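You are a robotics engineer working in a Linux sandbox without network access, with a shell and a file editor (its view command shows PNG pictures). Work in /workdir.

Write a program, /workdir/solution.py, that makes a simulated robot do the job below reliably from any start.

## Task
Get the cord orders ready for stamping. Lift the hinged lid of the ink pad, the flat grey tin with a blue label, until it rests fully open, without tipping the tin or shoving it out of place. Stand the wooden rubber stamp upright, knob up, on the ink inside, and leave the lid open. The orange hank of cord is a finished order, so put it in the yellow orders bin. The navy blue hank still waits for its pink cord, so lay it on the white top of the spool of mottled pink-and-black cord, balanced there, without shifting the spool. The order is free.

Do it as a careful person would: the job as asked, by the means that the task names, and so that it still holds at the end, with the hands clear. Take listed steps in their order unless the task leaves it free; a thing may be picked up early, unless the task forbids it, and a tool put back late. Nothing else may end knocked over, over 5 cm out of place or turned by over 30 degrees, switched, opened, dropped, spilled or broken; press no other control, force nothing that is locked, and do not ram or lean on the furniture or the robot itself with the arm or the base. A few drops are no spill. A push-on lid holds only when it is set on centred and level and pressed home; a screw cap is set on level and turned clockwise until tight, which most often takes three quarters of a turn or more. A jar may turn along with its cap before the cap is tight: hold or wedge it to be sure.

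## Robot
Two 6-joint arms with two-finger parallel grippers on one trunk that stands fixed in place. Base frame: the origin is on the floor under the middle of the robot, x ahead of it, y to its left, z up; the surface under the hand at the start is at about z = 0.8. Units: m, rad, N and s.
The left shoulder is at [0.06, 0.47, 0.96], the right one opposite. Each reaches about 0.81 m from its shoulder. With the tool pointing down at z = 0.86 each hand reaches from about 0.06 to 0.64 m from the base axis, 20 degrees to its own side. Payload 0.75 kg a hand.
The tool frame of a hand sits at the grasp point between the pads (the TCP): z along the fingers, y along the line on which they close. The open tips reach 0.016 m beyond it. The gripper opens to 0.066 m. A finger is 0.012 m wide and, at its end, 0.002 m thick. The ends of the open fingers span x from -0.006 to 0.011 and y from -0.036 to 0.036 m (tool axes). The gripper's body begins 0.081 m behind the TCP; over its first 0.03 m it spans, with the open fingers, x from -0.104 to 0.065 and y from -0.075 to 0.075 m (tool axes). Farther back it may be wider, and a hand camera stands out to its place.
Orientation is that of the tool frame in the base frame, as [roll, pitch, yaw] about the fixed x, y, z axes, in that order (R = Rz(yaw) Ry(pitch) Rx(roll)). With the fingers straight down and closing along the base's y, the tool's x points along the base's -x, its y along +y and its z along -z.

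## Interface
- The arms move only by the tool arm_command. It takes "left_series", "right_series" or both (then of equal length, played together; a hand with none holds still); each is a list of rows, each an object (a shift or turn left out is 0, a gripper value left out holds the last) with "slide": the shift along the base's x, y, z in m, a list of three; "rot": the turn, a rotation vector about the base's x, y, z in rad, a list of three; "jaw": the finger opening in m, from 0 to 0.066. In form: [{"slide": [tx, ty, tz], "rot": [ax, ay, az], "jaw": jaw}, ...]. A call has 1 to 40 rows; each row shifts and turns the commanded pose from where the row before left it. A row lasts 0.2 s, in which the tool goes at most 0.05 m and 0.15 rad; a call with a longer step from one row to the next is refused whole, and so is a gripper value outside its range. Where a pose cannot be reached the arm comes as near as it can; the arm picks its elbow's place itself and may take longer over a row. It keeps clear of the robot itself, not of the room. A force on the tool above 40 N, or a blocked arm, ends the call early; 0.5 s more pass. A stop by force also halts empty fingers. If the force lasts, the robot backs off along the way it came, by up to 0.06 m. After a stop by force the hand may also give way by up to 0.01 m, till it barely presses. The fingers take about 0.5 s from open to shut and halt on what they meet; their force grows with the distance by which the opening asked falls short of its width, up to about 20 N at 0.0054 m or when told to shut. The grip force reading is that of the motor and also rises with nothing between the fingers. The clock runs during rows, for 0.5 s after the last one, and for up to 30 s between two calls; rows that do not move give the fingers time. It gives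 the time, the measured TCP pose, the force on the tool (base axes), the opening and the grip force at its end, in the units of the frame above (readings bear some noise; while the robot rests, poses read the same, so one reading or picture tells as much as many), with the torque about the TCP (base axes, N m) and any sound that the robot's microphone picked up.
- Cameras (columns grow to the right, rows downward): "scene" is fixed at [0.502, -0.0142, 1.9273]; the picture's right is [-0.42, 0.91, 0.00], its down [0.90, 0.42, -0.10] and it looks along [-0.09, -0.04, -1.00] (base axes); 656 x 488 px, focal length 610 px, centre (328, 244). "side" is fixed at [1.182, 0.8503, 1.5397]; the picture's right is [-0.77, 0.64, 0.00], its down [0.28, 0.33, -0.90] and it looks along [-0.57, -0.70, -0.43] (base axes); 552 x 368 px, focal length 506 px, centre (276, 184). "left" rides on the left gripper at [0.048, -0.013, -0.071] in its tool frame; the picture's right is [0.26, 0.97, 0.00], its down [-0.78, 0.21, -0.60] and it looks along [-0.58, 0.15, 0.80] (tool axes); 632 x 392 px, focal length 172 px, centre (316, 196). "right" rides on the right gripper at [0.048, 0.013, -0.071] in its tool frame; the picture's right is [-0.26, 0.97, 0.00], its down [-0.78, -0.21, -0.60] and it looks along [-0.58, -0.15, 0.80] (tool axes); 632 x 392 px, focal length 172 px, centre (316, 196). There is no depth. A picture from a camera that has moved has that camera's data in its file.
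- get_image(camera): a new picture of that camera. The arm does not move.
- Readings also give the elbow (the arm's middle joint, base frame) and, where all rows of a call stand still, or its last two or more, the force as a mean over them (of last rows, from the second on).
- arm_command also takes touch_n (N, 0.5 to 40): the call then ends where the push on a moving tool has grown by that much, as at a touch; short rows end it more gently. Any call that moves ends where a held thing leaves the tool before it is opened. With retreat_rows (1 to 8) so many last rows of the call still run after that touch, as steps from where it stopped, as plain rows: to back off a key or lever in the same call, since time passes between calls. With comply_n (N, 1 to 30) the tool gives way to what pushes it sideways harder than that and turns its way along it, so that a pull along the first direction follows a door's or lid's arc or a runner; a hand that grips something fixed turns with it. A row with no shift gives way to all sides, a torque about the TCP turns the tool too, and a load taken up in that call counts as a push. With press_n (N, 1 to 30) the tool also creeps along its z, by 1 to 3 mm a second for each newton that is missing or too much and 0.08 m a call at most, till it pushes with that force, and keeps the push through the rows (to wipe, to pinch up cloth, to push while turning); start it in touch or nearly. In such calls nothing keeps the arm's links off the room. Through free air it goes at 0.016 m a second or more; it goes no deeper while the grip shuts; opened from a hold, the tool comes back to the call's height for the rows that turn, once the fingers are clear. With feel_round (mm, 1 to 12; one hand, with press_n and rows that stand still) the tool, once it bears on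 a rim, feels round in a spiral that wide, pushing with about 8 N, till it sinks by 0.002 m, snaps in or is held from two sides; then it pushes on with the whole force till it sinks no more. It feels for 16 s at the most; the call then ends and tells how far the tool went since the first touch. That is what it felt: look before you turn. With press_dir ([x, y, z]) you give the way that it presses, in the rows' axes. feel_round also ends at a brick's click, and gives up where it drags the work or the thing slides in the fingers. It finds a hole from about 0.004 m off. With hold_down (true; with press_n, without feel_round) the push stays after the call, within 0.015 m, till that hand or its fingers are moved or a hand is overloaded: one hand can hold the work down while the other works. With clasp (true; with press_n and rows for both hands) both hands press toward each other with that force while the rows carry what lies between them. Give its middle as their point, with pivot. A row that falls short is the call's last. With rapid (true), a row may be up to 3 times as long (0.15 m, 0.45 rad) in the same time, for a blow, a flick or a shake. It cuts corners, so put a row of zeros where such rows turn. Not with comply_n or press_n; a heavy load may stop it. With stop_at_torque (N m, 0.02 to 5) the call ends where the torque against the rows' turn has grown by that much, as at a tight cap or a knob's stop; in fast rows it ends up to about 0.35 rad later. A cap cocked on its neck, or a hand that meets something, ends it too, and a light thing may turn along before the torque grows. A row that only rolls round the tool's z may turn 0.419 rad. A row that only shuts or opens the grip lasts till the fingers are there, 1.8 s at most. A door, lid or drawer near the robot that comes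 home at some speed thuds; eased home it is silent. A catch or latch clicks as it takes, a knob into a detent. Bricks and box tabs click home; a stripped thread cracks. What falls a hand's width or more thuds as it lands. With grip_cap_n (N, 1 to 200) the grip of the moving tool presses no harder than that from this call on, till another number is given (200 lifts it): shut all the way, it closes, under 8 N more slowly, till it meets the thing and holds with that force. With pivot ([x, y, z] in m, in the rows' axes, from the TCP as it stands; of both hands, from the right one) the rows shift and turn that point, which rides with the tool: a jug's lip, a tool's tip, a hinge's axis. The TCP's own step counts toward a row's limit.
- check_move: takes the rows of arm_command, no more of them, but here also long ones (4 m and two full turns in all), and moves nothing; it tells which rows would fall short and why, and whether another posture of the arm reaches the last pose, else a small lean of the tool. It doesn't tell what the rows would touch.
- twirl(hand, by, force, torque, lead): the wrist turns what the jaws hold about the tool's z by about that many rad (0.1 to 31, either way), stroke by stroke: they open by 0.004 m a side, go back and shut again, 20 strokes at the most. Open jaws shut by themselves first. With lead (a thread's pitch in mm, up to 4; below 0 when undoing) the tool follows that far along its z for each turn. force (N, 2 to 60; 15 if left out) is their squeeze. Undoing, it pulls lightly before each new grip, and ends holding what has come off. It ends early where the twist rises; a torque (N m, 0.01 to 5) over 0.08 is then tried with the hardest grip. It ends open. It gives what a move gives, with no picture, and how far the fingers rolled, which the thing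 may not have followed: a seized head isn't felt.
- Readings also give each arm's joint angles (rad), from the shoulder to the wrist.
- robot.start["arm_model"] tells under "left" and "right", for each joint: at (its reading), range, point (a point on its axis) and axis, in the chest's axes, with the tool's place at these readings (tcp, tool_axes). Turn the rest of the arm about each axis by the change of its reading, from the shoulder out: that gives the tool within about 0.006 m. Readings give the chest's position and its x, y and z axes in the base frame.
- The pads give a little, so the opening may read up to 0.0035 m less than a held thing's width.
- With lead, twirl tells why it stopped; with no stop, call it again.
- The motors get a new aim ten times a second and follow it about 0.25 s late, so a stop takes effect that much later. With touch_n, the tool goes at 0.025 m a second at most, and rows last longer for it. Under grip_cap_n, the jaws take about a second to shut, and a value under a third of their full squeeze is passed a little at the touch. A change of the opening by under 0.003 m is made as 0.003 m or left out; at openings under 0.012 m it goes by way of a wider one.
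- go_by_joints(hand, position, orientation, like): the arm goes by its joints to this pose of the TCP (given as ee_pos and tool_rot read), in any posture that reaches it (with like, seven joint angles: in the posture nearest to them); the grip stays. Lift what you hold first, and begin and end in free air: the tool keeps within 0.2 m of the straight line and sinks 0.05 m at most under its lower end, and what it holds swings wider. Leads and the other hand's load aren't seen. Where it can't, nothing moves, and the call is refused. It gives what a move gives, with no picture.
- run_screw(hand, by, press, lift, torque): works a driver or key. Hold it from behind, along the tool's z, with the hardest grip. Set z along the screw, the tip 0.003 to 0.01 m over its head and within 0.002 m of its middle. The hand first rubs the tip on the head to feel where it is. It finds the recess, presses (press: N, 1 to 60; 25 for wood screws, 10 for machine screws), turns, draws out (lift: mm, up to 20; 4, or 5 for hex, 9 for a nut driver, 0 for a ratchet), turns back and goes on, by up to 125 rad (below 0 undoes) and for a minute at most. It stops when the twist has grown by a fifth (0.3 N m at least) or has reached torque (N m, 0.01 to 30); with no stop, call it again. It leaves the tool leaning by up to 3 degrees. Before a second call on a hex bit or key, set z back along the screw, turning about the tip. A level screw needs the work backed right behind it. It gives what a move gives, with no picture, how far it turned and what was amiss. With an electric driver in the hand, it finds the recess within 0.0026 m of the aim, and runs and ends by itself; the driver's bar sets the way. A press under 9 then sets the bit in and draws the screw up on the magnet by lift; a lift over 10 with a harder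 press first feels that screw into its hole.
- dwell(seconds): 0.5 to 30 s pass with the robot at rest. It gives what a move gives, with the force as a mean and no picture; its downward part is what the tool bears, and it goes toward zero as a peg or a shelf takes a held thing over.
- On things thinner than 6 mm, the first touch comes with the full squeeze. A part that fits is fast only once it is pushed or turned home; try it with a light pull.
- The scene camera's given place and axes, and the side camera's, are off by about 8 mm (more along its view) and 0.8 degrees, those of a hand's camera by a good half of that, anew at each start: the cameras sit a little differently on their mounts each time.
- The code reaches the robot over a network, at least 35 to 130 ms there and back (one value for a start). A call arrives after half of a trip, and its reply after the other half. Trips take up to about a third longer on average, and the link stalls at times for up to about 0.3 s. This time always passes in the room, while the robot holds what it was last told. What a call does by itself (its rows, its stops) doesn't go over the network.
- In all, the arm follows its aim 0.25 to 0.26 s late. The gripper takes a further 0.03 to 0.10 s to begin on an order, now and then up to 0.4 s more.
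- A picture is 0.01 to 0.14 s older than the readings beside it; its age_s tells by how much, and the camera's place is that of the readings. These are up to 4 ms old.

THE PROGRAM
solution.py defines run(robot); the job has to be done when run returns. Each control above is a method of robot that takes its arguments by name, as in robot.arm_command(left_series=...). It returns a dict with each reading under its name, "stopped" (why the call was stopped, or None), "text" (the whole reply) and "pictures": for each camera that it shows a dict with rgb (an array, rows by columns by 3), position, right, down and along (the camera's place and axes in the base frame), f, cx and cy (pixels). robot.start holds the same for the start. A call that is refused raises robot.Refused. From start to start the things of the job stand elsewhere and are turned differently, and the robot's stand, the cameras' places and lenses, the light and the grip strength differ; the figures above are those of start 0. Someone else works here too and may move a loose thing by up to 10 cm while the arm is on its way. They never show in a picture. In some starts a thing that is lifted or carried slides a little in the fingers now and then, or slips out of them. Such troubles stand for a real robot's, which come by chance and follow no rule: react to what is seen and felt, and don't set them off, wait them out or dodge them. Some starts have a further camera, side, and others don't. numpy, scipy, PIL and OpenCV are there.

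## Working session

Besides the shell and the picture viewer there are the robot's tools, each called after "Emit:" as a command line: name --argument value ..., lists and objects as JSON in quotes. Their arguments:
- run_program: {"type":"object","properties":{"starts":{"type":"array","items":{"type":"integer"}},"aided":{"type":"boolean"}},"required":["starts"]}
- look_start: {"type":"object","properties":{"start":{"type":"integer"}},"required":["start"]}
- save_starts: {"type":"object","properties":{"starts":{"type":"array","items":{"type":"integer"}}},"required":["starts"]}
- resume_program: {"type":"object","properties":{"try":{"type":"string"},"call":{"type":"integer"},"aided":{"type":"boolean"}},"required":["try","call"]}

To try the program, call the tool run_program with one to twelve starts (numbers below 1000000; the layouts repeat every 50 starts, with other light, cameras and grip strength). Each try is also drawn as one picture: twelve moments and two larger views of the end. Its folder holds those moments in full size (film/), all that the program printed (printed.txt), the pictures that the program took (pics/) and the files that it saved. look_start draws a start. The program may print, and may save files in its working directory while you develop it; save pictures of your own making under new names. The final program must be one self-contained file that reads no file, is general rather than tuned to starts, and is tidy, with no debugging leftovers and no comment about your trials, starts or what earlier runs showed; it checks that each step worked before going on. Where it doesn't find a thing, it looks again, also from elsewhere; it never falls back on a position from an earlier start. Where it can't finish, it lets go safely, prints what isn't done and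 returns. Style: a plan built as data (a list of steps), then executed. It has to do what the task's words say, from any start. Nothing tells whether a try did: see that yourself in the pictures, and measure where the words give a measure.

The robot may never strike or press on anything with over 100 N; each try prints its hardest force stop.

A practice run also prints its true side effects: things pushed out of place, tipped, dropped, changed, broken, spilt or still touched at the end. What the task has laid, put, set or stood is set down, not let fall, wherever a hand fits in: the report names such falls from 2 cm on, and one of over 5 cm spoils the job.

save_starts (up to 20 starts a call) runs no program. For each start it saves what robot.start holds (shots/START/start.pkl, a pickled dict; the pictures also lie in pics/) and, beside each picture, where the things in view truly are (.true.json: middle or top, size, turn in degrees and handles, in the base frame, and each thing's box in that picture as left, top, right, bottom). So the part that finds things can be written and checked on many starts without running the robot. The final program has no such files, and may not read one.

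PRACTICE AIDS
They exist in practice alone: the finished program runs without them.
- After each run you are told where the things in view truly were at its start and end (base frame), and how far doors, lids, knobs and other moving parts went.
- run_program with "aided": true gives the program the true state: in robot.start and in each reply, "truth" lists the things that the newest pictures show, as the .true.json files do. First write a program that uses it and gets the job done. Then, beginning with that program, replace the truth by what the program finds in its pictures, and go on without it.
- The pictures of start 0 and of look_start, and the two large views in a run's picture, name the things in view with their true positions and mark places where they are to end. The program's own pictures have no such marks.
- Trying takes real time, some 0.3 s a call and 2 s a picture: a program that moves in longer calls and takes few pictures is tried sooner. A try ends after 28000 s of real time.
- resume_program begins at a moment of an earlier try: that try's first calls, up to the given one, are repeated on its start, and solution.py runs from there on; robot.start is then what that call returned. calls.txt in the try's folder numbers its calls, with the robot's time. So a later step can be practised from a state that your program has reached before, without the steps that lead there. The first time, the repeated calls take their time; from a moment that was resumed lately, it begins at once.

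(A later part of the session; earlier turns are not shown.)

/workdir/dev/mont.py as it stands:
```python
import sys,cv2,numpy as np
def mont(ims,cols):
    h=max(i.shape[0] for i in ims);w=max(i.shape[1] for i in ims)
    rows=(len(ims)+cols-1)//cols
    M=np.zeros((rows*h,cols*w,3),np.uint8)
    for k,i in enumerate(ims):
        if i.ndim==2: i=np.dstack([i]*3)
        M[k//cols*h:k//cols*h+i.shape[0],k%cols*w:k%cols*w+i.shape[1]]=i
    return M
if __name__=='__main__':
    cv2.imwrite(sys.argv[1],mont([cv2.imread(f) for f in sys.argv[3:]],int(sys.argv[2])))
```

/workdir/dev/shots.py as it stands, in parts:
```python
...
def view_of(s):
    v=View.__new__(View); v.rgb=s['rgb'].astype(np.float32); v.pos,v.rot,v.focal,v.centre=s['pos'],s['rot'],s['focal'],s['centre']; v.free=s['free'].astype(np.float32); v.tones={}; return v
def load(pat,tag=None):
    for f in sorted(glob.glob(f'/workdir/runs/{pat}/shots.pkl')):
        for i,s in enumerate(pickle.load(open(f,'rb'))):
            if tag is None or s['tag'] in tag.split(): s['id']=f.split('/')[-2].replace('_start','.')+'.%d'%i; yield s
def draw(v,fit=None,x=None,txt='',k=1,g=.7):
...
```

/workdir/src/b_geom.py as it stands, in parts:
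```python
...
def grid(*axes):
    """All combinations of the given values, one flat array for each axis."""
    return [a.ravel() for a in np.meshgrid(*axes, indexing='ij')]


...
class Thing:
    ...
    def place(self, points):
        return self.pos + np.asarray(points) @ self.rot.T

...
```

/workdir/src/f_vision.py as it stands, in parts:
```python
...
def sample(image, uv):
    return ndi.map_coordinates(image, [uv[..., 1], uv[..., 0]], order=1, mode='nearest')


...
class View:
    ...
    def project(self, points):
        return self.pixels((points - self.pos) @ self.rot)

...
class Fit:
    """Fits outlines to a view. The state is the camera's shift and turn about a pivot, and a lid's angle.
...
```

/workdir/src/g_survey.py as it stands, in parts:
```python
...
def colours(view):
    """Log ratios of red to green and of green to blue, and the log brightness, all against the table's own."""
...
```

```bash
cd /workdir; cat > dev/n.sh <<'E'
#!/bin/sh
# short notes
sed -e 's/The move stopped[^ ]*//; s/{.touch_n.: 3.5} -> .* pos/TOUCH pos/; s/  -> / /; s/   cmd/  /; s/left/L/; s/right/R/' -e 's/, /,/g' /workdir/runs/$1/notes.txt | cut -c1-${2:-170}
E
sh dev/n.sh 011_start33; echo; sh dev/n.sh 011_start4 | grep -B8 -A3 SETB;  echo; sh dev/n.sh 011_start6 | grep -B4 -A1 SETB
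```

```text
survey#0 t13 ti(319,61,808)-6+2 st(370,209,839)-7+1 or(472,51,815)-7+2 na(479,404,815)-5-2 bi(610,-139,862)-10-1 pink? lid 0/-0.0 S2
== the spool of pink-and-black cord is picked out
  look#1 l spool 1 [-5  6  2] [-4  3  1  0] q0.98 n264 w0.0660
  pinkness 0.29
survey#2 t27 ti(319,61,808)-1-5 st(370,209,839)-2-5 or(472,51,815)-2-5 na(479,404,815)+0-9 bi(610,-139,862)-5-8 pi(581,99,859)-3-6 lid 0/-0.0 S2
== the orange hank lies in the yellow bin
  look#3 r orange [-6  1  4] [ 1 -2  0  0] q0.70 n324 w0.0660
SETBACK the orange is out of reach after all
survey#4 t49 ti(319,61,808)+5-6 st(370,209,839)+4-7 or(472,51,815)+4-6 na(479,404,815)+6-10 bi(610,-139,862)+1-9 pi(581,99,859)+3-7 lid 0/-0.0 S2
== the orange hank lies in the yellow bin
  look#5 r orange [0 0 4] [ 1 -2  0  0] q0.66 n320 w0.0660
SETBACK the orange is out of reach after all
survey#6 t71 ti(319,61,808)+5-6 st(370,209,839)+4-7 or(472,51,815)+4-6 na(479,404,815)+6-10 bi(610,-139,862)+1-9 pi(581,99,859)+4-7 lid 0/-0.0 S2
== the orange hank lies in the yellow bin
  look#7 r orange [2 0 6] [0 0 0 0] q0.76 n316 w0.0660
  look#8 r orange [ 0 -1  4] [2 0 0 0] q0.64 n396 w0.0660
   R 0.052  pos [0.4678,0.0269,0.8567] w 0.0521 F [-12.9,-16.6,1.5] 
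   R -1 TOUCH pos [0.4639,0.0258,0.8298] w 0.0521 F [-2.5,-3.4,-2.3] 
   R -1 TOUCH pos [0.4633,0.0252,0.8241] w 0.0518 F [4.6,5.9,2.7] 
   R 0  pos [0.4704,0.0299,0.8333] w 0.0195 F [10.2,11.9,-5.8] 
  look#9 r bin [-2 -4  3] [-1 -2  1  0] q0.66 n480 w0.0195
SETBACK no way to put the orange down was found
   R -1 TOUCH pos [0.4667,0.0277,0.833] w 0.0183 F [-11.0,-14.4,-1.1] 
   R 0.056  pos [0.4678,0.0305,0.8315] w 0.0564 F [2.1,2.0,0.2] 
survey#10 t129 ti(319,61,808)+5-1 st(370,209,839)+3-2 or(461,54,815)+4-1T45 na(479,404,815)+6-5 bi(610,-139,862)+0-4 pi(581,99,859)+3-2 lid 0/-0.0 S2
== the orange hank lies in the yellow bin
  look#11 r orange [ 5  2 -4] [ 5 -2  1  0] q0.71 n328 w0.0660
SETBACK the orange is out of reach after all
survey#12 t152 ti(319,61,808)-1-4 st(370,209,839)-2-4 or(461,54,815)-2-4T45 na(479,404,815)+0-7 bi(610,-139,862)-5-7 pi(581,99,859)-2-5 lid 0/-0.0 S2
== the orange hank lies in the yellow bin
  look#13 r orange [3 7 2] [-2  4  0  0] q0.55 n392 w0.0660
  look#14 r orange [-3  4  1] [-7  4  0  0] q0.59 n488 w0.0660
   R 0.052  pos [0.4541,0.0232,0.8548] w 0.0521 F [-12.2,-15.4,0.2] 
   R -1 TOUCH pos [0.4552,0.0174,0.8267] w 0.0521 F [0.6,1.1,-2.4] 
   R -1 TOUCH pos [0.4582,0.0189,0.8201] w 0.0518 F [-5.2,-6.5,-1.5] 
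   R 0  pos [0.4557,0.0177,0.8203] w 0.0195 F [14.5,17.2,-0.2] 
  look#15 r bin [-4 -1  5] [0 0 1 0] q1.00 n380 w0.0195
   R -1 TOUCH pos [0.6353,-0.1984,0.8775] w 0.0195 F [-11.8,-5.8,-3.1] 
   R -1 TOUCH pos [0.6336,-0.1985,0.875] w 0.0195 F [-3.2,-2.5,-0.7] 
   R 0.03  pos [0.6337,-0.1984,0.8769] w 0.0304 F [-5.3,-3.3,-1.1] 
survey#16 t210 ti(319,61,808)+3-14 st(370,209,839)+2-15 or(635,-174,819)+0-13T45 na(479,404,815)+4-18 bi(610,-139,863)-1-17 pi(581,99,859)+1-15 lid 0/-0.0 S2
== the navy hank lies on the pink spool
  look#17 l navy [18 18 12] [0 1 1 0] q0.45 n296 w0.0660
SETBACK the navy is not where it was seen
survey#18 t229 ti(319,61,808)+3-14 st(370,209,839)+2-15 or(635,-174,819)+0-13T45 na(479,404,815)+4-18 bi(610,-139,863)-1-17 pi(581,99,859)+1-15 lid 0/-0.0 S2
== the navy hank lies on the pink spool
  look#19 l navy [ 15 -13   7] [-6  1  2  0] q0.86 n284 w0.0660
  look#20 l navy [-4 -7  5] [-6 -2  2  0] q0.64 n396 w0.0660
   L 0.052  pos [0.4679,0.4014,0.8489] w 0.0521 F [17.2,2.6,-6.3] 
   L -1 TOUCH pos [0.4727,0.4091,0.8121] w 0.0518 F [5.3,0.0,0.4] 
   L 0  pos [0.475,0.4077,0.8166] w 0.0183 F [1.5,-1.6,-1.4] 
  look#21 l pink [-6  9  6] [-5  2  0  0] q1.00 n224 w0.0183
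   L -1 TOUCH pos [0.5739,0.0978,0.938] w 0.0183 F [-14.2,8.8,-4.5] 
   L 0.056  pos [0.5742,0.0976,0.9294] w 0.0564 F [3.0,-1.5,6.5] 
survey#22 t273 ti(319,61,808)-1-3 st(370,209,839)-2-3 or(635,-174,819)-5-2T45 na(583,99,930)-1-5 bi(610,-139,863)-5-5 pi(581,99,859)-3-4 lid 0/-0.0 S2
== the ink pad's lid rests fully open
  look#23 r tin [-1  1  3] [ 2 -2  0  0] q0.96 n624 w0.0654
  look#24 r tin [0 0 3] [ 2 -2  0  0] q0.92 n720 w0.0654
  look#25 r tin [0 1 3] [ 2 -2  0  0] q0.89 n772 w0.0654
survey#26 t318 ti(320,65,808)+0-4 st(370,209,839)-1-5 or(635,-174,819)-3-3T45 na(583,99,930)+0-7 bi(610,-139,863)-4-7 pi(581,99,859)-2-5 lid 129/130.0 S2
== the stamp stands on the ink
  look#27 l stamp [-4 -5  0] [-2  3  1  0] q0.88 n208 w0.0660
  look#28 l stamp [1 3 3] [-2  3  1  0] q0.80 n240 w0.0660
   L 0.052  pos [0.3741,0.2072,0.8935] w 0.0521 F [-11.1,10.6,-1.7] 
   L 0  pos [0.3726,0.2039,0.8548] w 0.0264 F [-8.0,8.3,0.4] 
  look#29 l tin [2 5 0] [ -3   4   2 131] q0.85 n732 w0.0260
   L -1 TOUCH pos [0.3186,0.0547,0.8674] w 0.026 F [-0.1,0.7,-2.4] 
   L 0.05  pos [0.3179,0.0571,0.8677] w 0.0502 F [-4.6,9.0,-2.2] 
survey#30 t358 ti(319,67,808)+1-7 st(318,67,853)+1-7 or(635,-174,819)-2-6T45 na(583,99,930)+1-9 bi(610,-139,863)-3-10 pi(581,99,859)-1-8 lid 129/130.0 S2

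  look#10 l navy [ 3 -8 -7] [ 3 -2 -1  0] q0.69 n280 w0.0659
  look#11 l navy [-1  1 -5] [ 1 -2  0  0] q0.68 n296 w0.0659
  look#12 l navy [ 0  3 -3] [-1 -2  0  0] q0.56 n380 w0.0659
   L 0.052  pos [0.4461,0.32,0.859] w 0.0521 F [0.6,-2.4,-7.7] 
   L -1 TOUCH pos [0.4442,0.3187,0.8189] w 0.0522 F [-1.3,-2.2,-2.1] 
   L 0  pos [0.4474,0.3183,0.8231] w 0.0188 F [-2.7,3.1,4.0] 
  look#13 l pink [-2 -5  1] [-1  2  0  0] q0.99 n336 w0.0188
   L -1 TOUCH pos [0.538,-0.0684,0.959] w 0.0188 F [-17.9,20.8,-4.4] 
SETBACK the L hand met something on its way down
   L -1 TOUCH pos [0.4473,0.325,0.8244] w 0.0188 F [2.8,-1.5,-7.3] 
   L 0.056  pos [0.4465,0.3252,0.8242] w 0.0559 F [1.2,-1.3,-1.2] 
survey#14 t207 ti(423,3,808)-3+5 st(357,126,839)-4+7 or(557,-260,819)-2+1 na(465,327,815)+1+8 bi(552,-261,863)-3+2 pi(550,-87,859)-1+4 lid 0/-0.0 S3

  pinkness 0.00
survey#3 t65 ti(443,104,808)-14+8 st(330,141,839)-15+9 or(357,-54,815)-16+10 na(383,276,815)-13+7 bi(628,-194,862)-20+8 pi(592,24,859)-16+7 lid 0/-0.0 S2
== the orange hank lies in the yellow bin
  look#4 r orange [-19  14   1] [ 0 -2 -2  0] q0.80 n388 w0.0659
SETBACK the orange may have been moved
survey#5 t90 ti(443,104,808)+4-6 st(330,141,839)+4-5 or(357,-54,815)+3-4 na(383,276,815)+6-6 bi(628,-194,862)-2-6 pi(592,24,859)+2-7 lid 0/-0.0 S2
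--
   L 0.056  pos [0.359,-0.0787,0.8578] w 0.0562 F [-4.1,7.7,-1.1] 
survey#17 t252 ti(443,104,808)+4+4 st(360,-83,839)+1+5 or(592,-221,819)+1+3 na(591,29,930)+3+3 bi(628,-194,863)-2+4 pi(592,24,859)+2+3 lid 0/-0.0 S2
== the ink pad's lid rests fully open
  look#18 l tin [5 3 2] [1 0 0 0] q0.98 n524 w0.0659
SETBACK the L arm does not get to its aim
survey#19 t279 ti(443,104,808)-1+2 st(360,-83,839)-4+3 or(592,-221,819)-4+0 na(591,29,930)-1-1 bi(628,-194,863)-7+1 pi(592,24,859)-3+0 lid 0/-0.0 S2
```

```bash
cd /workdir; grep -h -B1 pinkness runs/011*/notes.txt; cat > /tmp/a.py <<'E'
exec(open('/workdir/dev/shots.py').read())
o=[]
for s in load('011*'):
    if 'cam' in s:
        v=view_of(s); v.pos,v.rot=s['cam']; t=Thing('spool',s['spool']); im=draw(v,Fit(v,spool_model,t,t.pos),np.zeros(7),g=1,txt=s['id']); o.append(im[:230,150:480])
        toward=v.pos-t.pos; angle,height=grid(np.arctan2(toward[1],toward[0])+np.linspace(-.7,.7,25),np.linspace(.02,.07,25)); uv=v.project(t.place(np.stack([.037*np.cos(angle),.037*np.sin(angle),height],1)))
        print(s['id'],*[np.percentile(sample(c,uv),[10,50,90]).round(2) for c in colours(v)])
        for u in uv[::12]: cv2.circle(im,tuple(u.round().astype(int)),1,(255,255,0),-1)
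cv2.imwrite('/tmp/m.png',mont(o,4))
E
python3 /tmp/a.py
```

```text
  look#1 r spool 0 [ 6 -5  5] [3 3 1 0] q1.00 n280 w0.0660
  pinkness 0.54
--
  look#1 l spool 1 [-5  6  2] [-4  3  1  0] q0.98 n264 w0.0660
  pinkness 0.29
--
  look#1 r spool 1 [ 4  1 11] [ 2  2 -1  0] q0.85 n300 w0.0659
  pinkness 0.23
  look#2 l spool 0 [ 9 -9 -3] [ 0  0 -1  0] q0.80 n296 w0.0659
  pinkness 0.00
--
  look#1 l spool 1 [ 0 -2 -2] [ 0 -1  1  0] q0.93 n288 w0.0659
  pinkness 0.13
  look#2 l spool 0 [17 -5 -6] [ 1  0 -1  0] q0.72 n312 w0.0659
  pinkness 0.00
011.26.1 [0.24 0.38 0.47] [0.02 0.05 0.08] [-1.2  -0.86 -0.55]
011.33.1 [0.15 0.29 0.42] [-0.09 -0.03  0.02] [-1.02 -0.63 -0.26]
011.4.1 [0.22 0.34 0.44] [0.05 0.08 0.15] [-1.02 -0.56 -0.23]
011.4.2 [0.06 0.09 0.11] [0.11 0.15 0.2 ] [-0.28 -0.18  0.02]
011.6.1 [0.14 0.28 0.4 ] [-0.01  0.03  0.07] [-0.93 -0.62 -0.27]
011.6.2 [0.06 0.1  0.12] [0.08 0.13 0.23] [-0.39 -0.25 -0.09]
```

View /tmp/m.png

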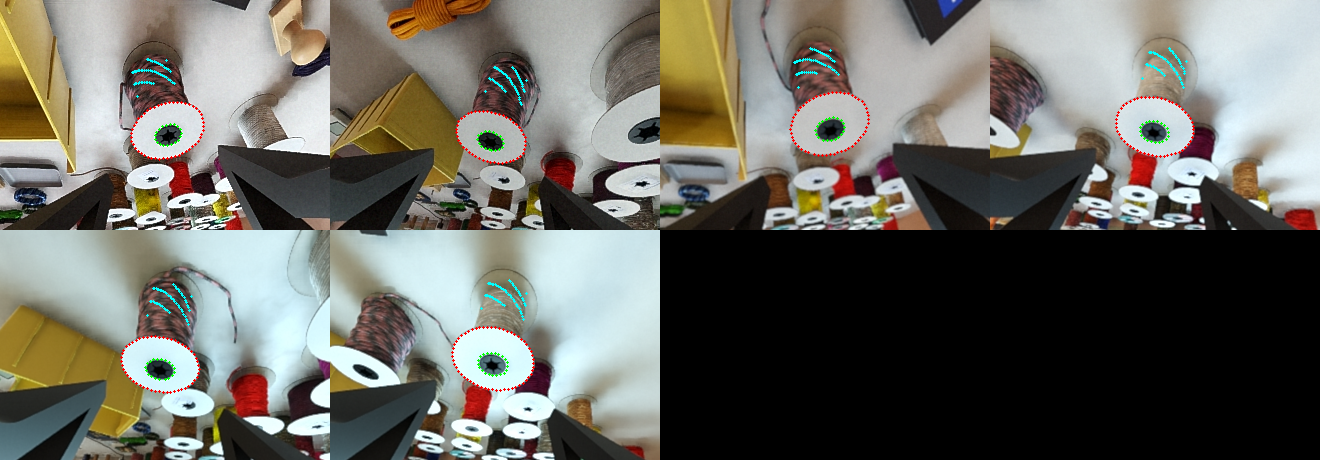

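```bash
cd /workdir; ls; wc -l src/*.py dev/*.py; cat dev/build.sh; cat dev/x_log.py; cat dev/n.sh
```

```text
__pycache__
dev
pics
runs
shots
solution.py
src
start0
    39 src/a_head.py
   117 src/b_geom.py
   115 src/c_kin.py
   143 src/d_lidplan.py
   177 src/e_carryplan.py
   234 src/f_vision.py
   144 src/g_survey.py
   151 src/h_arm.py
   338 src/i_job.py
    13 dev/T.py
    59 dev/arm0.py
    36 dev/base0.py
    29 dev/calib.py
    21 dev/crop.py
    53 dev/finger.py
    31 dev/kin0.py
    67 dev/lib0.py
   102 dev/lib1.py
   158 dev/lib2.py
   217 dev/lib3.py
    11 dev/mont.py
    26 dev/shots.py
    16 dev/t_carry.py
    17 dev/t_lid.py
    10 dev/t_map.py
    26 dev/t_models.py
    18 dev/t_plan.py
    22 dev/t_survey.py
    11 dev/tab.py
    37 dev/tinfit.py
    35 dev/vis0.py
    56 dev/vis1.py
    29 dev/x_aided.py
    36 dev/x_aided1.py
    62 dev/x_log.py
  2656 total
#!/bin/sh
cd /workdir; cat src/[a-z]_*.py "$@" > solution.py; python3 -m py_compile solution.py


import pickle,time,traceback
np.set_printoptions(precision=3,suppress=True,linewidth=170)
LOG=[]; SHOTS=[]; TRUE={}
def note(*a): LOG.append(' '.join(str(x) for x in a)); open('notes.txt','w').write('\n'.join(LOG)+'\n')
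TN={'ink pad':'tin','rubber stamp':'stamp','orange hank of cord':'orange','navy blue hank of cord':'navy','order bin':'bin','pink camouflage cord spool':'pink'}
def take_truth(o):
    T=o.get('truth') or []
    for t in (T['things'] if isinstance(T,dict) else T): TRUE[t['name']]=t
def picture(self,camera):
    o=self.robot.get_image(camera=camera); take_truth(o); return o['pictures'][camera]
Link.picture=picture
_cmd=Link.command
def command(self,hand,rows,**k):
    s=_cmd(self,hand,rows,**k); r=self.reading
    if s or rows[0].get('jaw',1)<.06 or r.get('sound'): note('   cmd',hand,round(rows[0].get('jaw',-1),3),k or '','->',(s or '')[:70],'pos',r[hand+'_ee_pos'],'w',r[hand+'_grip_width'],'F',r[hand+'_contact_force'],r.get('sound') or '')
    FORCES.append((r[hand+'_joint angles'][3],float(np.linalg.norm(r[hand+'_contact_force']))))
    return s
FORCES=[]
Link.command=command
def keep(tag,view,arm=None,**k):
    SHOTS.append(dict(tag=tag,rgb=view.rgb.astype(np.uint8),pos=view.pos,rot=view.rot,focal=view.focal,centre=view.centre,free=view.free>0,true=dict(TRUE),tool=arm and arm.forward(arm.q),hand=arm and arm.hand,mount=arm and arm.mount,width=arm and arm.width,**k))
_refine=Fit.refine
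def refine(self,*a):
    global LAST
    LAST=_refine(self,*a); return LAST
Fit.refine=refine
_locate=Job.locate
def locate(self,arm,name,view,radius):
    held=self.held and self.held[1]
    keep(name,view,arm,load=held and held.load,grasp=held and (held.grasp.pos,held.grasp.rot),held=self.held and self.held[0],thing=dict(vars(self.things[name])),rise=arm.rise,twist=arm.twist,radius=radius)
    try: return _locate(self,arm,name,view,radius)
    finally: x,q,n=LAST; note('  look#%d'%(len(SHOTS)-1),arm.hand[0],name,np.round(x[:3]*1e3).astype(int),np.round(x[3:]/DEG).astype(int),'q%.2f n%d w%.4f'%(q,n,arm.width))
Job.locate=locate
_pink=pinkness
def pinkness(v,s): p=_pink(v,s); note('  pinkness %.2f'%p); SHOTS[-1].update(cam=(v.pos,v.rot),spool=s.pos); return p
_ft=find_things
def find_things(view,*a): keep('scene',view); return _ft(view,*a)
_survey=Job.survey
def survey(self):
    _survey(self); o=''
    for n,k in TN.items():
        t=self.things.get(k); u=TRUE.get(n)
        if t is None: o+=' %s?'%k
        elif u: o+=' %s(%d,%d,%d)%+d%+d'%(k[:2],*np.round(np.array(u['centre'])*1e3),*np.round((t.pos[:2]-u['centre'][:2])*1e3))+('T%d'%u['tilt'] if u.get('tilt',0)>3 else '')
        else: o+=' %s(%d,%d,%d)'%(k[:2],*np.round(t.pos*1e3))
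    note('survey#%d t%d'%(len(SHOTS)-1,self.link.reading['time_s'])+o,'lid %.0f/%s'%(self.things['tin'].lid/DEG if 'tin' in self.things else -1,TRUE.get("ink pad's lid",{}).get('now')),'S%d'%len(self.spools))
Job.survey=survey
def attempt(action,*a):
    try: action(*a)
    except Setback as s:
        note('SETBACK',s); print('Setback:',s); return False
    return True
for _s in PLAN:
    def _act(job,f=_s.act,aim=_s.aim): note('==',aim); f(job)
    _s.act=_act
_run=run
def run(robot):
    try: _run(robot)
    except BaseException: note('CRASH',traceback.format_exc()); raise
    finally: pickle.dump(SHOTS,open('shots.pkl','wb')); pickle.dump(FORCES,open('forces.pkl','wb'))
#!/bin/sh
# short notes
sed -e 's/The move stopped[^ ]*//; s/{.touch_n.: 3.5} -> .* pos/TOUCH pos/; s/  -> / /; s/   cmd/  /; s/left/L/; s/right/R/' -e 's/, /,/g' /workdir/runs/$1/notes.txt | cut -c1-${2:-170}
```

```bash
cd /workdir; cat src/a_head.py src/b_geom.py src/c_kin.py src/d_lidplan.py
```

```text
"""Get the cord orders ready for stamping.

The job is a list of steps (PLAN, at the end of the file). Each step finds its things with the scene camera, plans
against a model of the arm and the table, corrects by the hand's camera, acts, and is then checked by a new look.
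Lengths are in metres and angles in radians.
"""
import copy
import itertools
from dataclasses import dataclass, field, replace

import cv2
import numpy as np
from scipy import ndimage as ndi
from scipy.spatial.transform import Rotation

HANDS = ('left', 'right')
TABLE = 0.8
UP = np.array([0.0, 0.0, 1.0])
DOWN = np.diag([-1.0, 1.0, -1.0])
DEG = np.pi / 180
JAW = 0.066

# The things, each in its own frame: origin on the table under its middle, x along its length.
HANK_HALF, HANK_RADIUS = 0.067, 0.0145
STAMP_BLOCK = np.array([0.031, 0.016, 0.016])
KNOB_HEIGHT, KNOB_RADIUS = 0.062, 0.016
BIN_HALF, BIN_RIM, BIN_FLOOR = np.array([0.1175, 0.075]), 0.125, 0.0045
SPOOL_RADIUS, SPOOL_TOP = 0.046, 0.118
HINGE = np.array([0.0, 0.036, 0.017])
TAB_EDGE = np.array([0.0, -0.048, 0.016])
LID_TOP, INK_TOP = 0.0195, 0.014
PAD_MIDDLE = np.array([0.0, -0.002, INK_TOP])
LID_OPEN = 130 * DEG


class Setback(Exception):
    """A step did not go as planned; the table is looked at afresh and the step is tried again."""


# ---------------------------------------------------------------- geometry

def unit(v):
    v = np.asarray(v, float)
    return v / np.linalg.norm(v, axis=-1, keepdims=True)


def wrap(angle, period=2 * np.pi):
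    return (angle + period / 2) % period - period / 2


def ramp(value, low, high):
    return np.clip((value - low) / (high - low), 0, 1)


def about(axis, angle):
    """Rotation matrices about the x, y or z axis (0, 1, 2)."""
    angle = np.asarray(angle, float)
    i, j = (axis + 1) % 3, (axis + 2) % 3
    m = np.zeros(angle.shape + (3, 3))
    m[..., axis, axis] = 1
    m[..., i, i] = m[..., j, j] = np.cos(angle)
    m[..., j, i] = np.sin(angle)
    m[..., i, j] = -np.sin(angle)
    return m


def turn(rotvec):
    return Rotation.from_rotvec(rotvec).as_matrix()


def rotvec(rot):
    return Rotation.from_matrix(rot).as_rotvec()


def apply(rot, v):
    return (rot @ np.asarray(v, float)[..., None])[..., 0]


def grid(*axes):
    """All combinations of the given values, one flat array for each axis."""
    return [a.ravel() for a in np.meshgrid(*axes, indexing='ij')]


def polyline(corners, step):
    corners = np.asarray(corners, float)
    parts = [np.linspace(a, b, int(np.ceil(np.linalg.norm(b - a) / step)), endpoint=False)
             for a, b in zip(corners, corners[1:])]
    return np.vstack(parts + [corners[-1:]])


def rectangle(x0, x1, y0, y1, z):
    return np.array([[x0, y0, z], [x1, y0, z], [x1, y1, z], [x0, y1, z], [x0, y0, z]])


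def on_lid(points, angle):
    """Where points of the shut lid are in the tin's frame once the lid has opened by the angle."""
    return HINGE + apply(about(0, -np.asarray(angle)), np.asarray(points) - HINGE)


@dataclass
class Solid:
    """A box, or an upright cylinder, that the hand has to keep clear of."""
    middle: np.ndarray
    rot: np.ndarray
    half: tuple
    round: bool = False

    def distance(self, points):
        local = np.abs((points - self.middle) @ self.rot)
        if self.round:
            local = np.stack([np.hypot(local[:, 0], local[:, 1]), np.zeros(len(local)), local[:, 2]], 1)
        over = local - self.half
        return np.linalg.norm(np.maximum(over, 0), axis=1) + np.minimum(over.max(1), 0)


@dataclass
class Thing:
    kind: str
    pos: np.ndarray
    yaw: float = 0.0
    lid: float = 0.0

    @property
    def rot(self):
        return about(2, self.yaw)

    def place(self, points):
        return self.pos + np.asarray(points) @ self.rot.T

    def local(self, points):
        return (np.asarray(points) - self.pos) @ self.rot

    def block(self, x, y, half_x, half_y, top, round=False):
        return Solid(self.place([x, y, 0]), self.rot, (half_x, half_y, top), round)

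    def solids(self):
        if self.kind == 'hank':
            return [self.block(0, 0, HANK_HALF, HANK_RADIUS + 0.002, 2 * HANK_RADIUS)]
        if self.kind == 'stamp':
            return [self.block(0, 0, *STAMP_BLOCK),
                    self.block(0, 0, KNOB_RADIUS, KNOB_RADIUS, KNOB_HEIGHT + KNOB_RADIUS, True)]
        if self.kind == 'spool':
            return [self.block(0, 0, SPOOL_RADIUS + 0.004, SPOOL_RADIUS + 0.004, SPOOL_TOP, True)]
        if self.kind == 'bin':
            x, y = BIN_HALF - 0.003
            return [self.block(*wall, BIN_RIM) for s in (-1, 1)
                    for wall in ((s * x, 0, 0.003, y + 0.003), (0, s * y, x + 0.003, 0.003))]
        lid = Solid(self.place(on_lid([0, -0.007, 0.0175], self.lid)), self.rot @ about(0, -self.lid),
                    (0.055, 0.041, 0.002))
        return [self.block(0, 0, 0.055, 0.038, HINGE[2]), lid]


def solids_of(things, *leave_out):
    return [s for name, thing in things.items() if name not in leave_out for s in thing.solids()]


# ---------------------------------------------------------------- the arm's shape and reach

FINGER = np.vstack([polyline(edge, 0.009) for edge in (
    [[-0.0016, 0, 0.016], [-0.0141, 0.0033, -0.02], [-0.024, 0.005, -0.045]],
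    [[0.0078, 0, 0.016], [0.0134, 0.002, -0.01], [0.02, 0.005, -0.045]],
    [[-0.0016, 0.0026, 0.016], [-0.0141, 0.017, -0.02], [-0.024, 0.044, -0.047], [-0.024, 0.044, -0.07]],
    [[0.0078, 0.0026, 0.016], [0.0134, 0.013, -0.01], [0.02, 0.044, -0.047], [0.02, 0.044, -0.07]])])
PALM = np.vstack([polyline(rectangle(*face), step) for face, step in (
    ((-0.035, 0.035, -0.075, 0.075, -0.081), 0.012), ((-0.035, 0.035, -0.075, 0.075, -0.115), 0.04),
    ((-0.104, -0.035, -0.026, 0.026, -0.081), 0.014), ((-0.104, -0.035, -0.026, 0.026, -0.13), 0.04),
    ((0.035, 0.065, -0.035, 0.035, -0.072), 0.018), ((0.035, 0.065, -0.035, 0.035, -0.11), 0.04),
    ((-0.04, 0.04, -0.04, 0.04, -0.16), 0.04))])
ROOMY = 0.03


def hand_points(jaw):
    finger = FINGER + [0, jaw / 2, 0]
    return np.vstack([finger, finger * [1, -1, 1], PALM])


def clearance(points, solids):
    """For each set of points (rows), the least distance to the solids, up to ROOMY."""
    flat = points.reshape(-1, 3)
    least = np.full(len(flat), ROOMY)
    for solid in solids:
        reach = np.abs(solid.rot) @ solid.half + ROOMY
        near = np.flatnonzero(flat[:, 2] < solid.middle[2] + reach[2])
        near = near[(np.abs(flat[near, :2] - solid.middle[:2]) < reach[:2]).all(1)]
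        least[near] = np.minimum(least[near], solid.distance(flat[near]))
    return least.reshape(points.shape[:-1]).min(-1)


class Linkage:
    """Kinematics of one arm, and what its poses cost in nearness to limits and to things."""
    UPPER, FORE, HAND, BEND = 0.3059, 0.300, 0.200, 0.1974

    def __init__(self, start, hand):
        model = start['arm_model'][hand]
        self.hand = hand
        self.shoulder = np.array(model['point'][1]) + start['chest position']
        self.sign = -1.0 if hand == 'left' else 1.0
        self.limits = np.array(model['range'])[[0, 1, 3, 4, 5, 6]]
        self.rise, self.twist = 0.0, np.zeros(3)

    def links(self, q):
        """Elbow, wrist and the forearm's axes."""
        waist = about(2, self.sign * q[..., 0])
        elbow = self.shoulder + self.UPPER * (waist @ about(1, q[..., 1] + self.BEND))[..., 2]
        fore = waist @ about(1, q[..., 1] + q[..., 2])
        return elbow, elbow + self.FORE * fore[..., 2], fore

    def forward(self, q):
        _, wrist, fore = self.links(q)
        rot = fore @ about(2, self.sign * q[..., 3]) @ about(1, q[..., 4]) @ about(2, self.sign * q[..., 5])
        return wrist + self.HAND * rot[..., 2], rot

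    def inverse(self, pos, rot):
        w = pos - self.HAND * rot[..., 2] - self.shoulder
        waist, out = np.arctan2(w[..., 1], w[..., 0]), np.hypot(w[..., 0], w[..., 1])
        cosine = ((w ** 2).sum(-1) - self.UPPER ** 2 - self.FORE ** 2) / (2 * self.UPPER * self.FORE)
        bend = np.arccos(np.clip(cosine, -1, 1))
        lift = np.arctan2(out, w[..., 2]) - np.arctan2(self.FORE * np.sin(bend), self.UPPER + self.FORE * np.cos(bend))
        m = np.swapaxes(about(2, waist) @ about(1, lift + bend), -1, -2) @ rot
        return np.stack([self.sign * waist, lift - self.BEND, bend + self.BEND,
                         self.sign * np.arctan2(m[..., 1, 2], m[..., 0, 2]), np.arccos(np.clip(m[..., 2, 2], -1, 1)),
                         self.sign * np.arctan2(m[..., 2, 1], -m[..., 2, 0])], -1)

    def joints(self, pos, rot):
        """Joint readings at which the tool truly has this pose, given how far it was seen to be off its reading."""
        return self.inverse(pos - self.rise * UP, turn(-self.twist) @ rot)

    def tool(self, q):
        pos, rot = self.forward(q)
        return pos + self.rise * UP, turn(self.twist) @ rot

    def within_reach(self, pos, rot, reach=0.58):
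        """The tool's axes, leant toward the shoulder by as little as keeps the wrist within reach."""
        home = self.shoulder - pos
        far = np.linalg.norm(home, axis=-1)
        widest = np.arccos(np.clip((far ** 2 + self.HAND ** 2 - reach ** 2) / (2 * far * self.HAND), -1, 1))
        excess = np.maximum(np.arccos((-rot[..., 2] * unit(home)).sum(-1)) - widest, 0)
        return turn(unit(np.cross(home, rot[..., 2])) * excess[..., None]) @ rot if excess.size else rot

    def strain(self, q):
        """Zero for a comfortable posture, growing toward the limits, infinite beyond them."""
        spare = np.minimum(q - self.limits[:, 0], self.limits[:, 1] - q).min(-1)
        spare = np.minimum.reduce([spare, q[..., 2] - self.BEND - 0.42, q[..., 4] - 0.15, 2.0 - np.abs(q[..., 3])])
        return np.where(spare > 0.05, 2 * np.clip(1 - spare / 0.45, 0, 1) ** 2, np.inf)

    def room(self, q, solids, jaw, load=None, handled=()):
        """How far the arm keeps from the solids and the table in each posture.

        `load` are points of a held thing in the tool's frame. The fingers' ends may touch the `handled` solids.
        """
        hand = hand_points(jaw)
        bulk = np.flatnonzero(hand[:, 2] < -0.04)
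        pos, rot = self.tool(q)
        points = pos[:, None] + (hand if load is None else np.vstack([hand, load])) @ np.swapaxes(rot, 1, 2)
        elbow, wrist, _ = self.links(q)
        fore = wrist[:, None] + np.linspace(0, 1, 8)[:, None] * (elbow - wrist)[:, None] - 0.045 * UP
        return np.minimum.reduce([clearance(np.concatenate([points, fore], 1), solids), points[:, bulk, 2].min(1) - TABLE,
                                  clearance(points[:, bulk], handled) + 0.003])

    def cost(self, pos, rot, solids, jaw=JAW, load=None, handled=()):
        """Cost of poses; infinite where one is out of reach or all but touches something."""
        q = self.joints(pos, rot)
        cost = self.strain(q.reshape(-1, 6))
        reached = np.flatnonzero(np.isfinite(cost))
        for first in range(0, len(reached), 1000):
            part = reached[first:first + 1000]
            room = self.room(q.reshape(-1, 6)[part], solids, jaw, load, handled)
            cost[part] += np.where(room > 0.004, 6 * (1 - room / ROOMY) ** 3, np.inf)
        return cost.reshape(q.shape[:-1])


# ---------------------------------------------------------------- planning: the lid

def leaning(lean, sway, spin):
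    """Tool axes, fingers down, spun about the vertical, then leant toward +x (sway) and toward -y (lean)."""
    return about(0, lean) @ about(1, sway) @ about(2, spin) @ DOWN


@dataclass
class Hook:
    """A way to bear the lid, from the angle `start` on, on the inside of the open hand's rear finger."""
    start: float
    spin: float
    cost: float = np.inf
    angles: np.ndarray = None
    leans: np.ndarray = None
    sways: np.ndarray = None

    def edge(self, lean, rot):
        """The leading edge of the finger's end: its tip, its direction, and the height of the tip over the lowest corner."""
        ends = []
        for x0, x1, inner, outer, z in ((-0.0016, 0.0078, 0, 0.0026, 0.016), (-0.0058, 0.0104, 0.001, 0.0074, 0.004)):
            y0, y1 = -np.sign(np.cos(self.spin)) * (JAW / 2 + np.array([inner, outer]))
            corners = rectangle(x0, x1, y0, y1, z)[:4] @ np.swapaxes(rot, -1, -2)
            ahead = (corners * about(0, lean)[..., None, :, 1]).sum(-1)
            weight = np.exp((ahead - ahead.max(-1, keepdims=True)) / 0.0005)
            ends.append(((corners * weight[..., None]).sum(-2) / weight.sum(-1)[..., None], corners[..., 2].min(-1)))
        (tip, lowest), (root, _) = ends
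        return tip, root - tip, tip[..., 2] - lowest

    def pose(self, angle, lean, sway):
        """Tool pose in the tin's frame with the lid at `angle`, the edge's slant, and its length under the lid."""
        rot = leaning(lean, sway, self.spin)
        tip, edge, drop = self.edge(lean, rot)
        slant = np.arctan2(-edge[..., 1], edge[..., 2])
        slope = slant + angle
        first = np.minimum((0.012 - drop) / np.cos(slant), 0.013) + 0.005 * min(self.start / (20 * DEG), 1)
        depth = first + (0.02 - first) * np.clip((slope - 65 * DEG) / (30 * DEG), 0, 1)
        point = on_lid(TAB_EDGE, angle) - depth[..., None] * apply(about(0, slant - np.maximum(slope - np.pi / 2, 0)), UP)
        point[..., 0] = -depth * edge[..., 0] / np.hypot(edge[..., 1], edge[..., 2])
        return point - tip, rot, slant, depth

    def entry(self, lean, sway):
        """Poses that bring the finger down beside the tab."""
        pos, rot, slant, depth = self.pose(self.start, lean, sway)
        back = np.multiply.outer(np.maximum(depth * np.sin(slant), 0) + 0.005, [0, -1, 0])
        return [(pos + back + shift, rot) for shift in np.array([[0, -0.003, 0.075], [0, -0.002, 0.028], [0, 0, 0]])]

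    def exit(self, lean, sway):
        pos, rot = self.pose(LID_OPEN, lean, sway)[:2]
        return [(pos + shift, rot) for shift in np.array([[0, -0.014, 0.012], [0, -0.025, 0.065]])]

    def along(self, angle):
        return self.pose(angle, np.interp(angle, self.angles, self.leans), np.interp(angle, self.angles, self.sways))[:2]


def route_hook(arm, things, hook):
    """The hook with the cheapest leans and sways along the lid's whole arc, found by dynamic programming."""
    tin, solids = things['tin'], solids_of(things, 'tin')
    angles = np.linspace(hook.start, LID_OPEN, max(int(np.ceil((LID_OPEN - hook.start) / (15 * DEG))), 1) + 1)
    lean, sway = grid(np.arange(-45, 68, 7.5) * DEG, np.arange(-50, 51, 10) * DEG)
    change = np.hypot(lean[:, None] - lean, sway[:, None] - sway)

    def add(total, weight, pos, rot, angle):
        live = np.isfinite(total)
        total[live] += weight * arm.cost(tin.place(pos[live]), tin.rot @ rot[live], solids,
                                         handled=replace(tin, lid=angle).solids())

    _, _, slant, depth = hook.pose(hook.start, lean, sway)
    bite = depth * np.sin(np.minimum(slant + hook.start, np.pi / 2))
    total = np.where(bite > 0.0048, 2 * np.abs(sway) + 800 * np.clip(0.0065 - bite, 0, None), np.inf)
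    for pose in hook.entry(lean, sway):
        add(total, 0.33, *pose, hook.start)
    came, before = [], None
    for angle in angles:
        pos, rot, slant, _ = hook.pose(angle, lean, sway)
        q = arm.joints(tin.place(pos), tin.rot @ rot)
        if before is not None:
            smooth = (change < 13 * DEG) & (np.abs(q[:, None] - before).max(-1) < 0.6)
            ways = np.where(smooth, total + 2 * change, np.inf)
            came.append(ways.argmin(1))
            total = ways.min(1)
        total[angle + slant < 26 * DEG] = np.inf
        add(total, 0.35, pos, rot, angle)
        if not np.isfinite(total).any():
            return hook
        before = q
    for pose in hook.exit(lean, sway):
        add(total, 0.25, *pose, LID_OPEN)
    way = [total.argmin()]
    for step in came[::-1]:
        way.insert(0, step[way[0]])
    return replace(hook, cost=total.min() + abs(wrap(hook.spin, np.pi)), angles=angles, leans=lean[way], sways=sway[way])


def plan_hook(arm, things, start):
    """The cheapest way to swing the lid from the angle `start` to fully open."""
    spins = np.add.outer([0, 180], [0, -20, 20, -40, 40]).ravel() * DEG
    return min((route_hook(arm, things, Hook(start, spin)) for spin in spins), key=lambda hook: hook.cost)


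@dataclass
class Pinch:
    """A way to raise the shut lid by the angle `lift`, holding the ends of its tab, where no finger gets under it."""
    lean: float
    sway: float
    spin: float
    lift: float
    cost: float = np.inf
    jaw = 0.046

    def along(self, angle):
        rot = about(1, self.sway) @ leaning(self.lean, 0, self.spin)
        outline = polyline([[-0.0141, 0, -0.02], [-0.0016, 0, 0.016], [0.0078, 0, 0.016], [0.0134, 0, -0.01]], 0.001) @ rot.T
        rise = 0.007 + self.jaw / 2 * abs(self.sway) - outline[:, 2].min()
        tab = np.array([0, -0.044, 0.019])
        pos = np.array([(rise - tab[2]) * np.tan(self.sway),
                        -0.04 - outline[outline[:, 2] + rise < LID_TOP + 0.015 * abs(self.sway), 1].max(), rise])
        return on_lid(tab, angle) + pos - tab, np.broadcast_to(rot, np.shape(angle) + (3, 3))


def plan_pinch(arm, things, lift):
    tin, solids = things['tin'], solids_of(things, 'tin')
    pinches = [Pinch(*np.array(angles) * DEG, lift) for angles in itertools.product(np.arange(-45, 46, 7.5), (0, -10, 10), (-90, 90))]
    pos, rot = map(np.array, zip(*(pinch.along(np.array([0, 0, 0.33, 0.67, 1, 1]) * lift) for pinch in pinches)))
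    pos[:, [0, -1]] += 0.06 * UP
    for pinch, cost in zip(pinches, arm.cost(tin.place(pos), tin.rot @ rot, solids, Pinch.jaw)):
        pinch.cost = 2 * cost.mean() + abs(pinch.lean) + 5 * abs(pinch.sway)
    return min(pinches, key=lambda pinch: pinch.cost)


def plan_lid(arms, things):
    """The cost of opening the lid, and the arm and the way (a Hook or a Pinch) to begin with."""
    def best(planner, angle):
        return min(((way.cost, arm, way) for arm in arms for way in [planner(arm, things, angle)]), key=lambda found: found[0])

    choices = [best(plan_hook, things['tin'].lid)]
    for lift in np.array([26, 38, 50]) * DEG if things['tin'].lid < 10 * DEG else ():
        if min(choice[0] for choice in choices) > 2 + 3 * lift:
            cost, arm, pinch = best(plan_pinch, lift)
            choices.append((cost + best(plan_hook, lift - 5 * DEG)[0] + 1 + 3 * lift, arm, pinch))
    return min(choices, key=lambda choice: choice[0])
```

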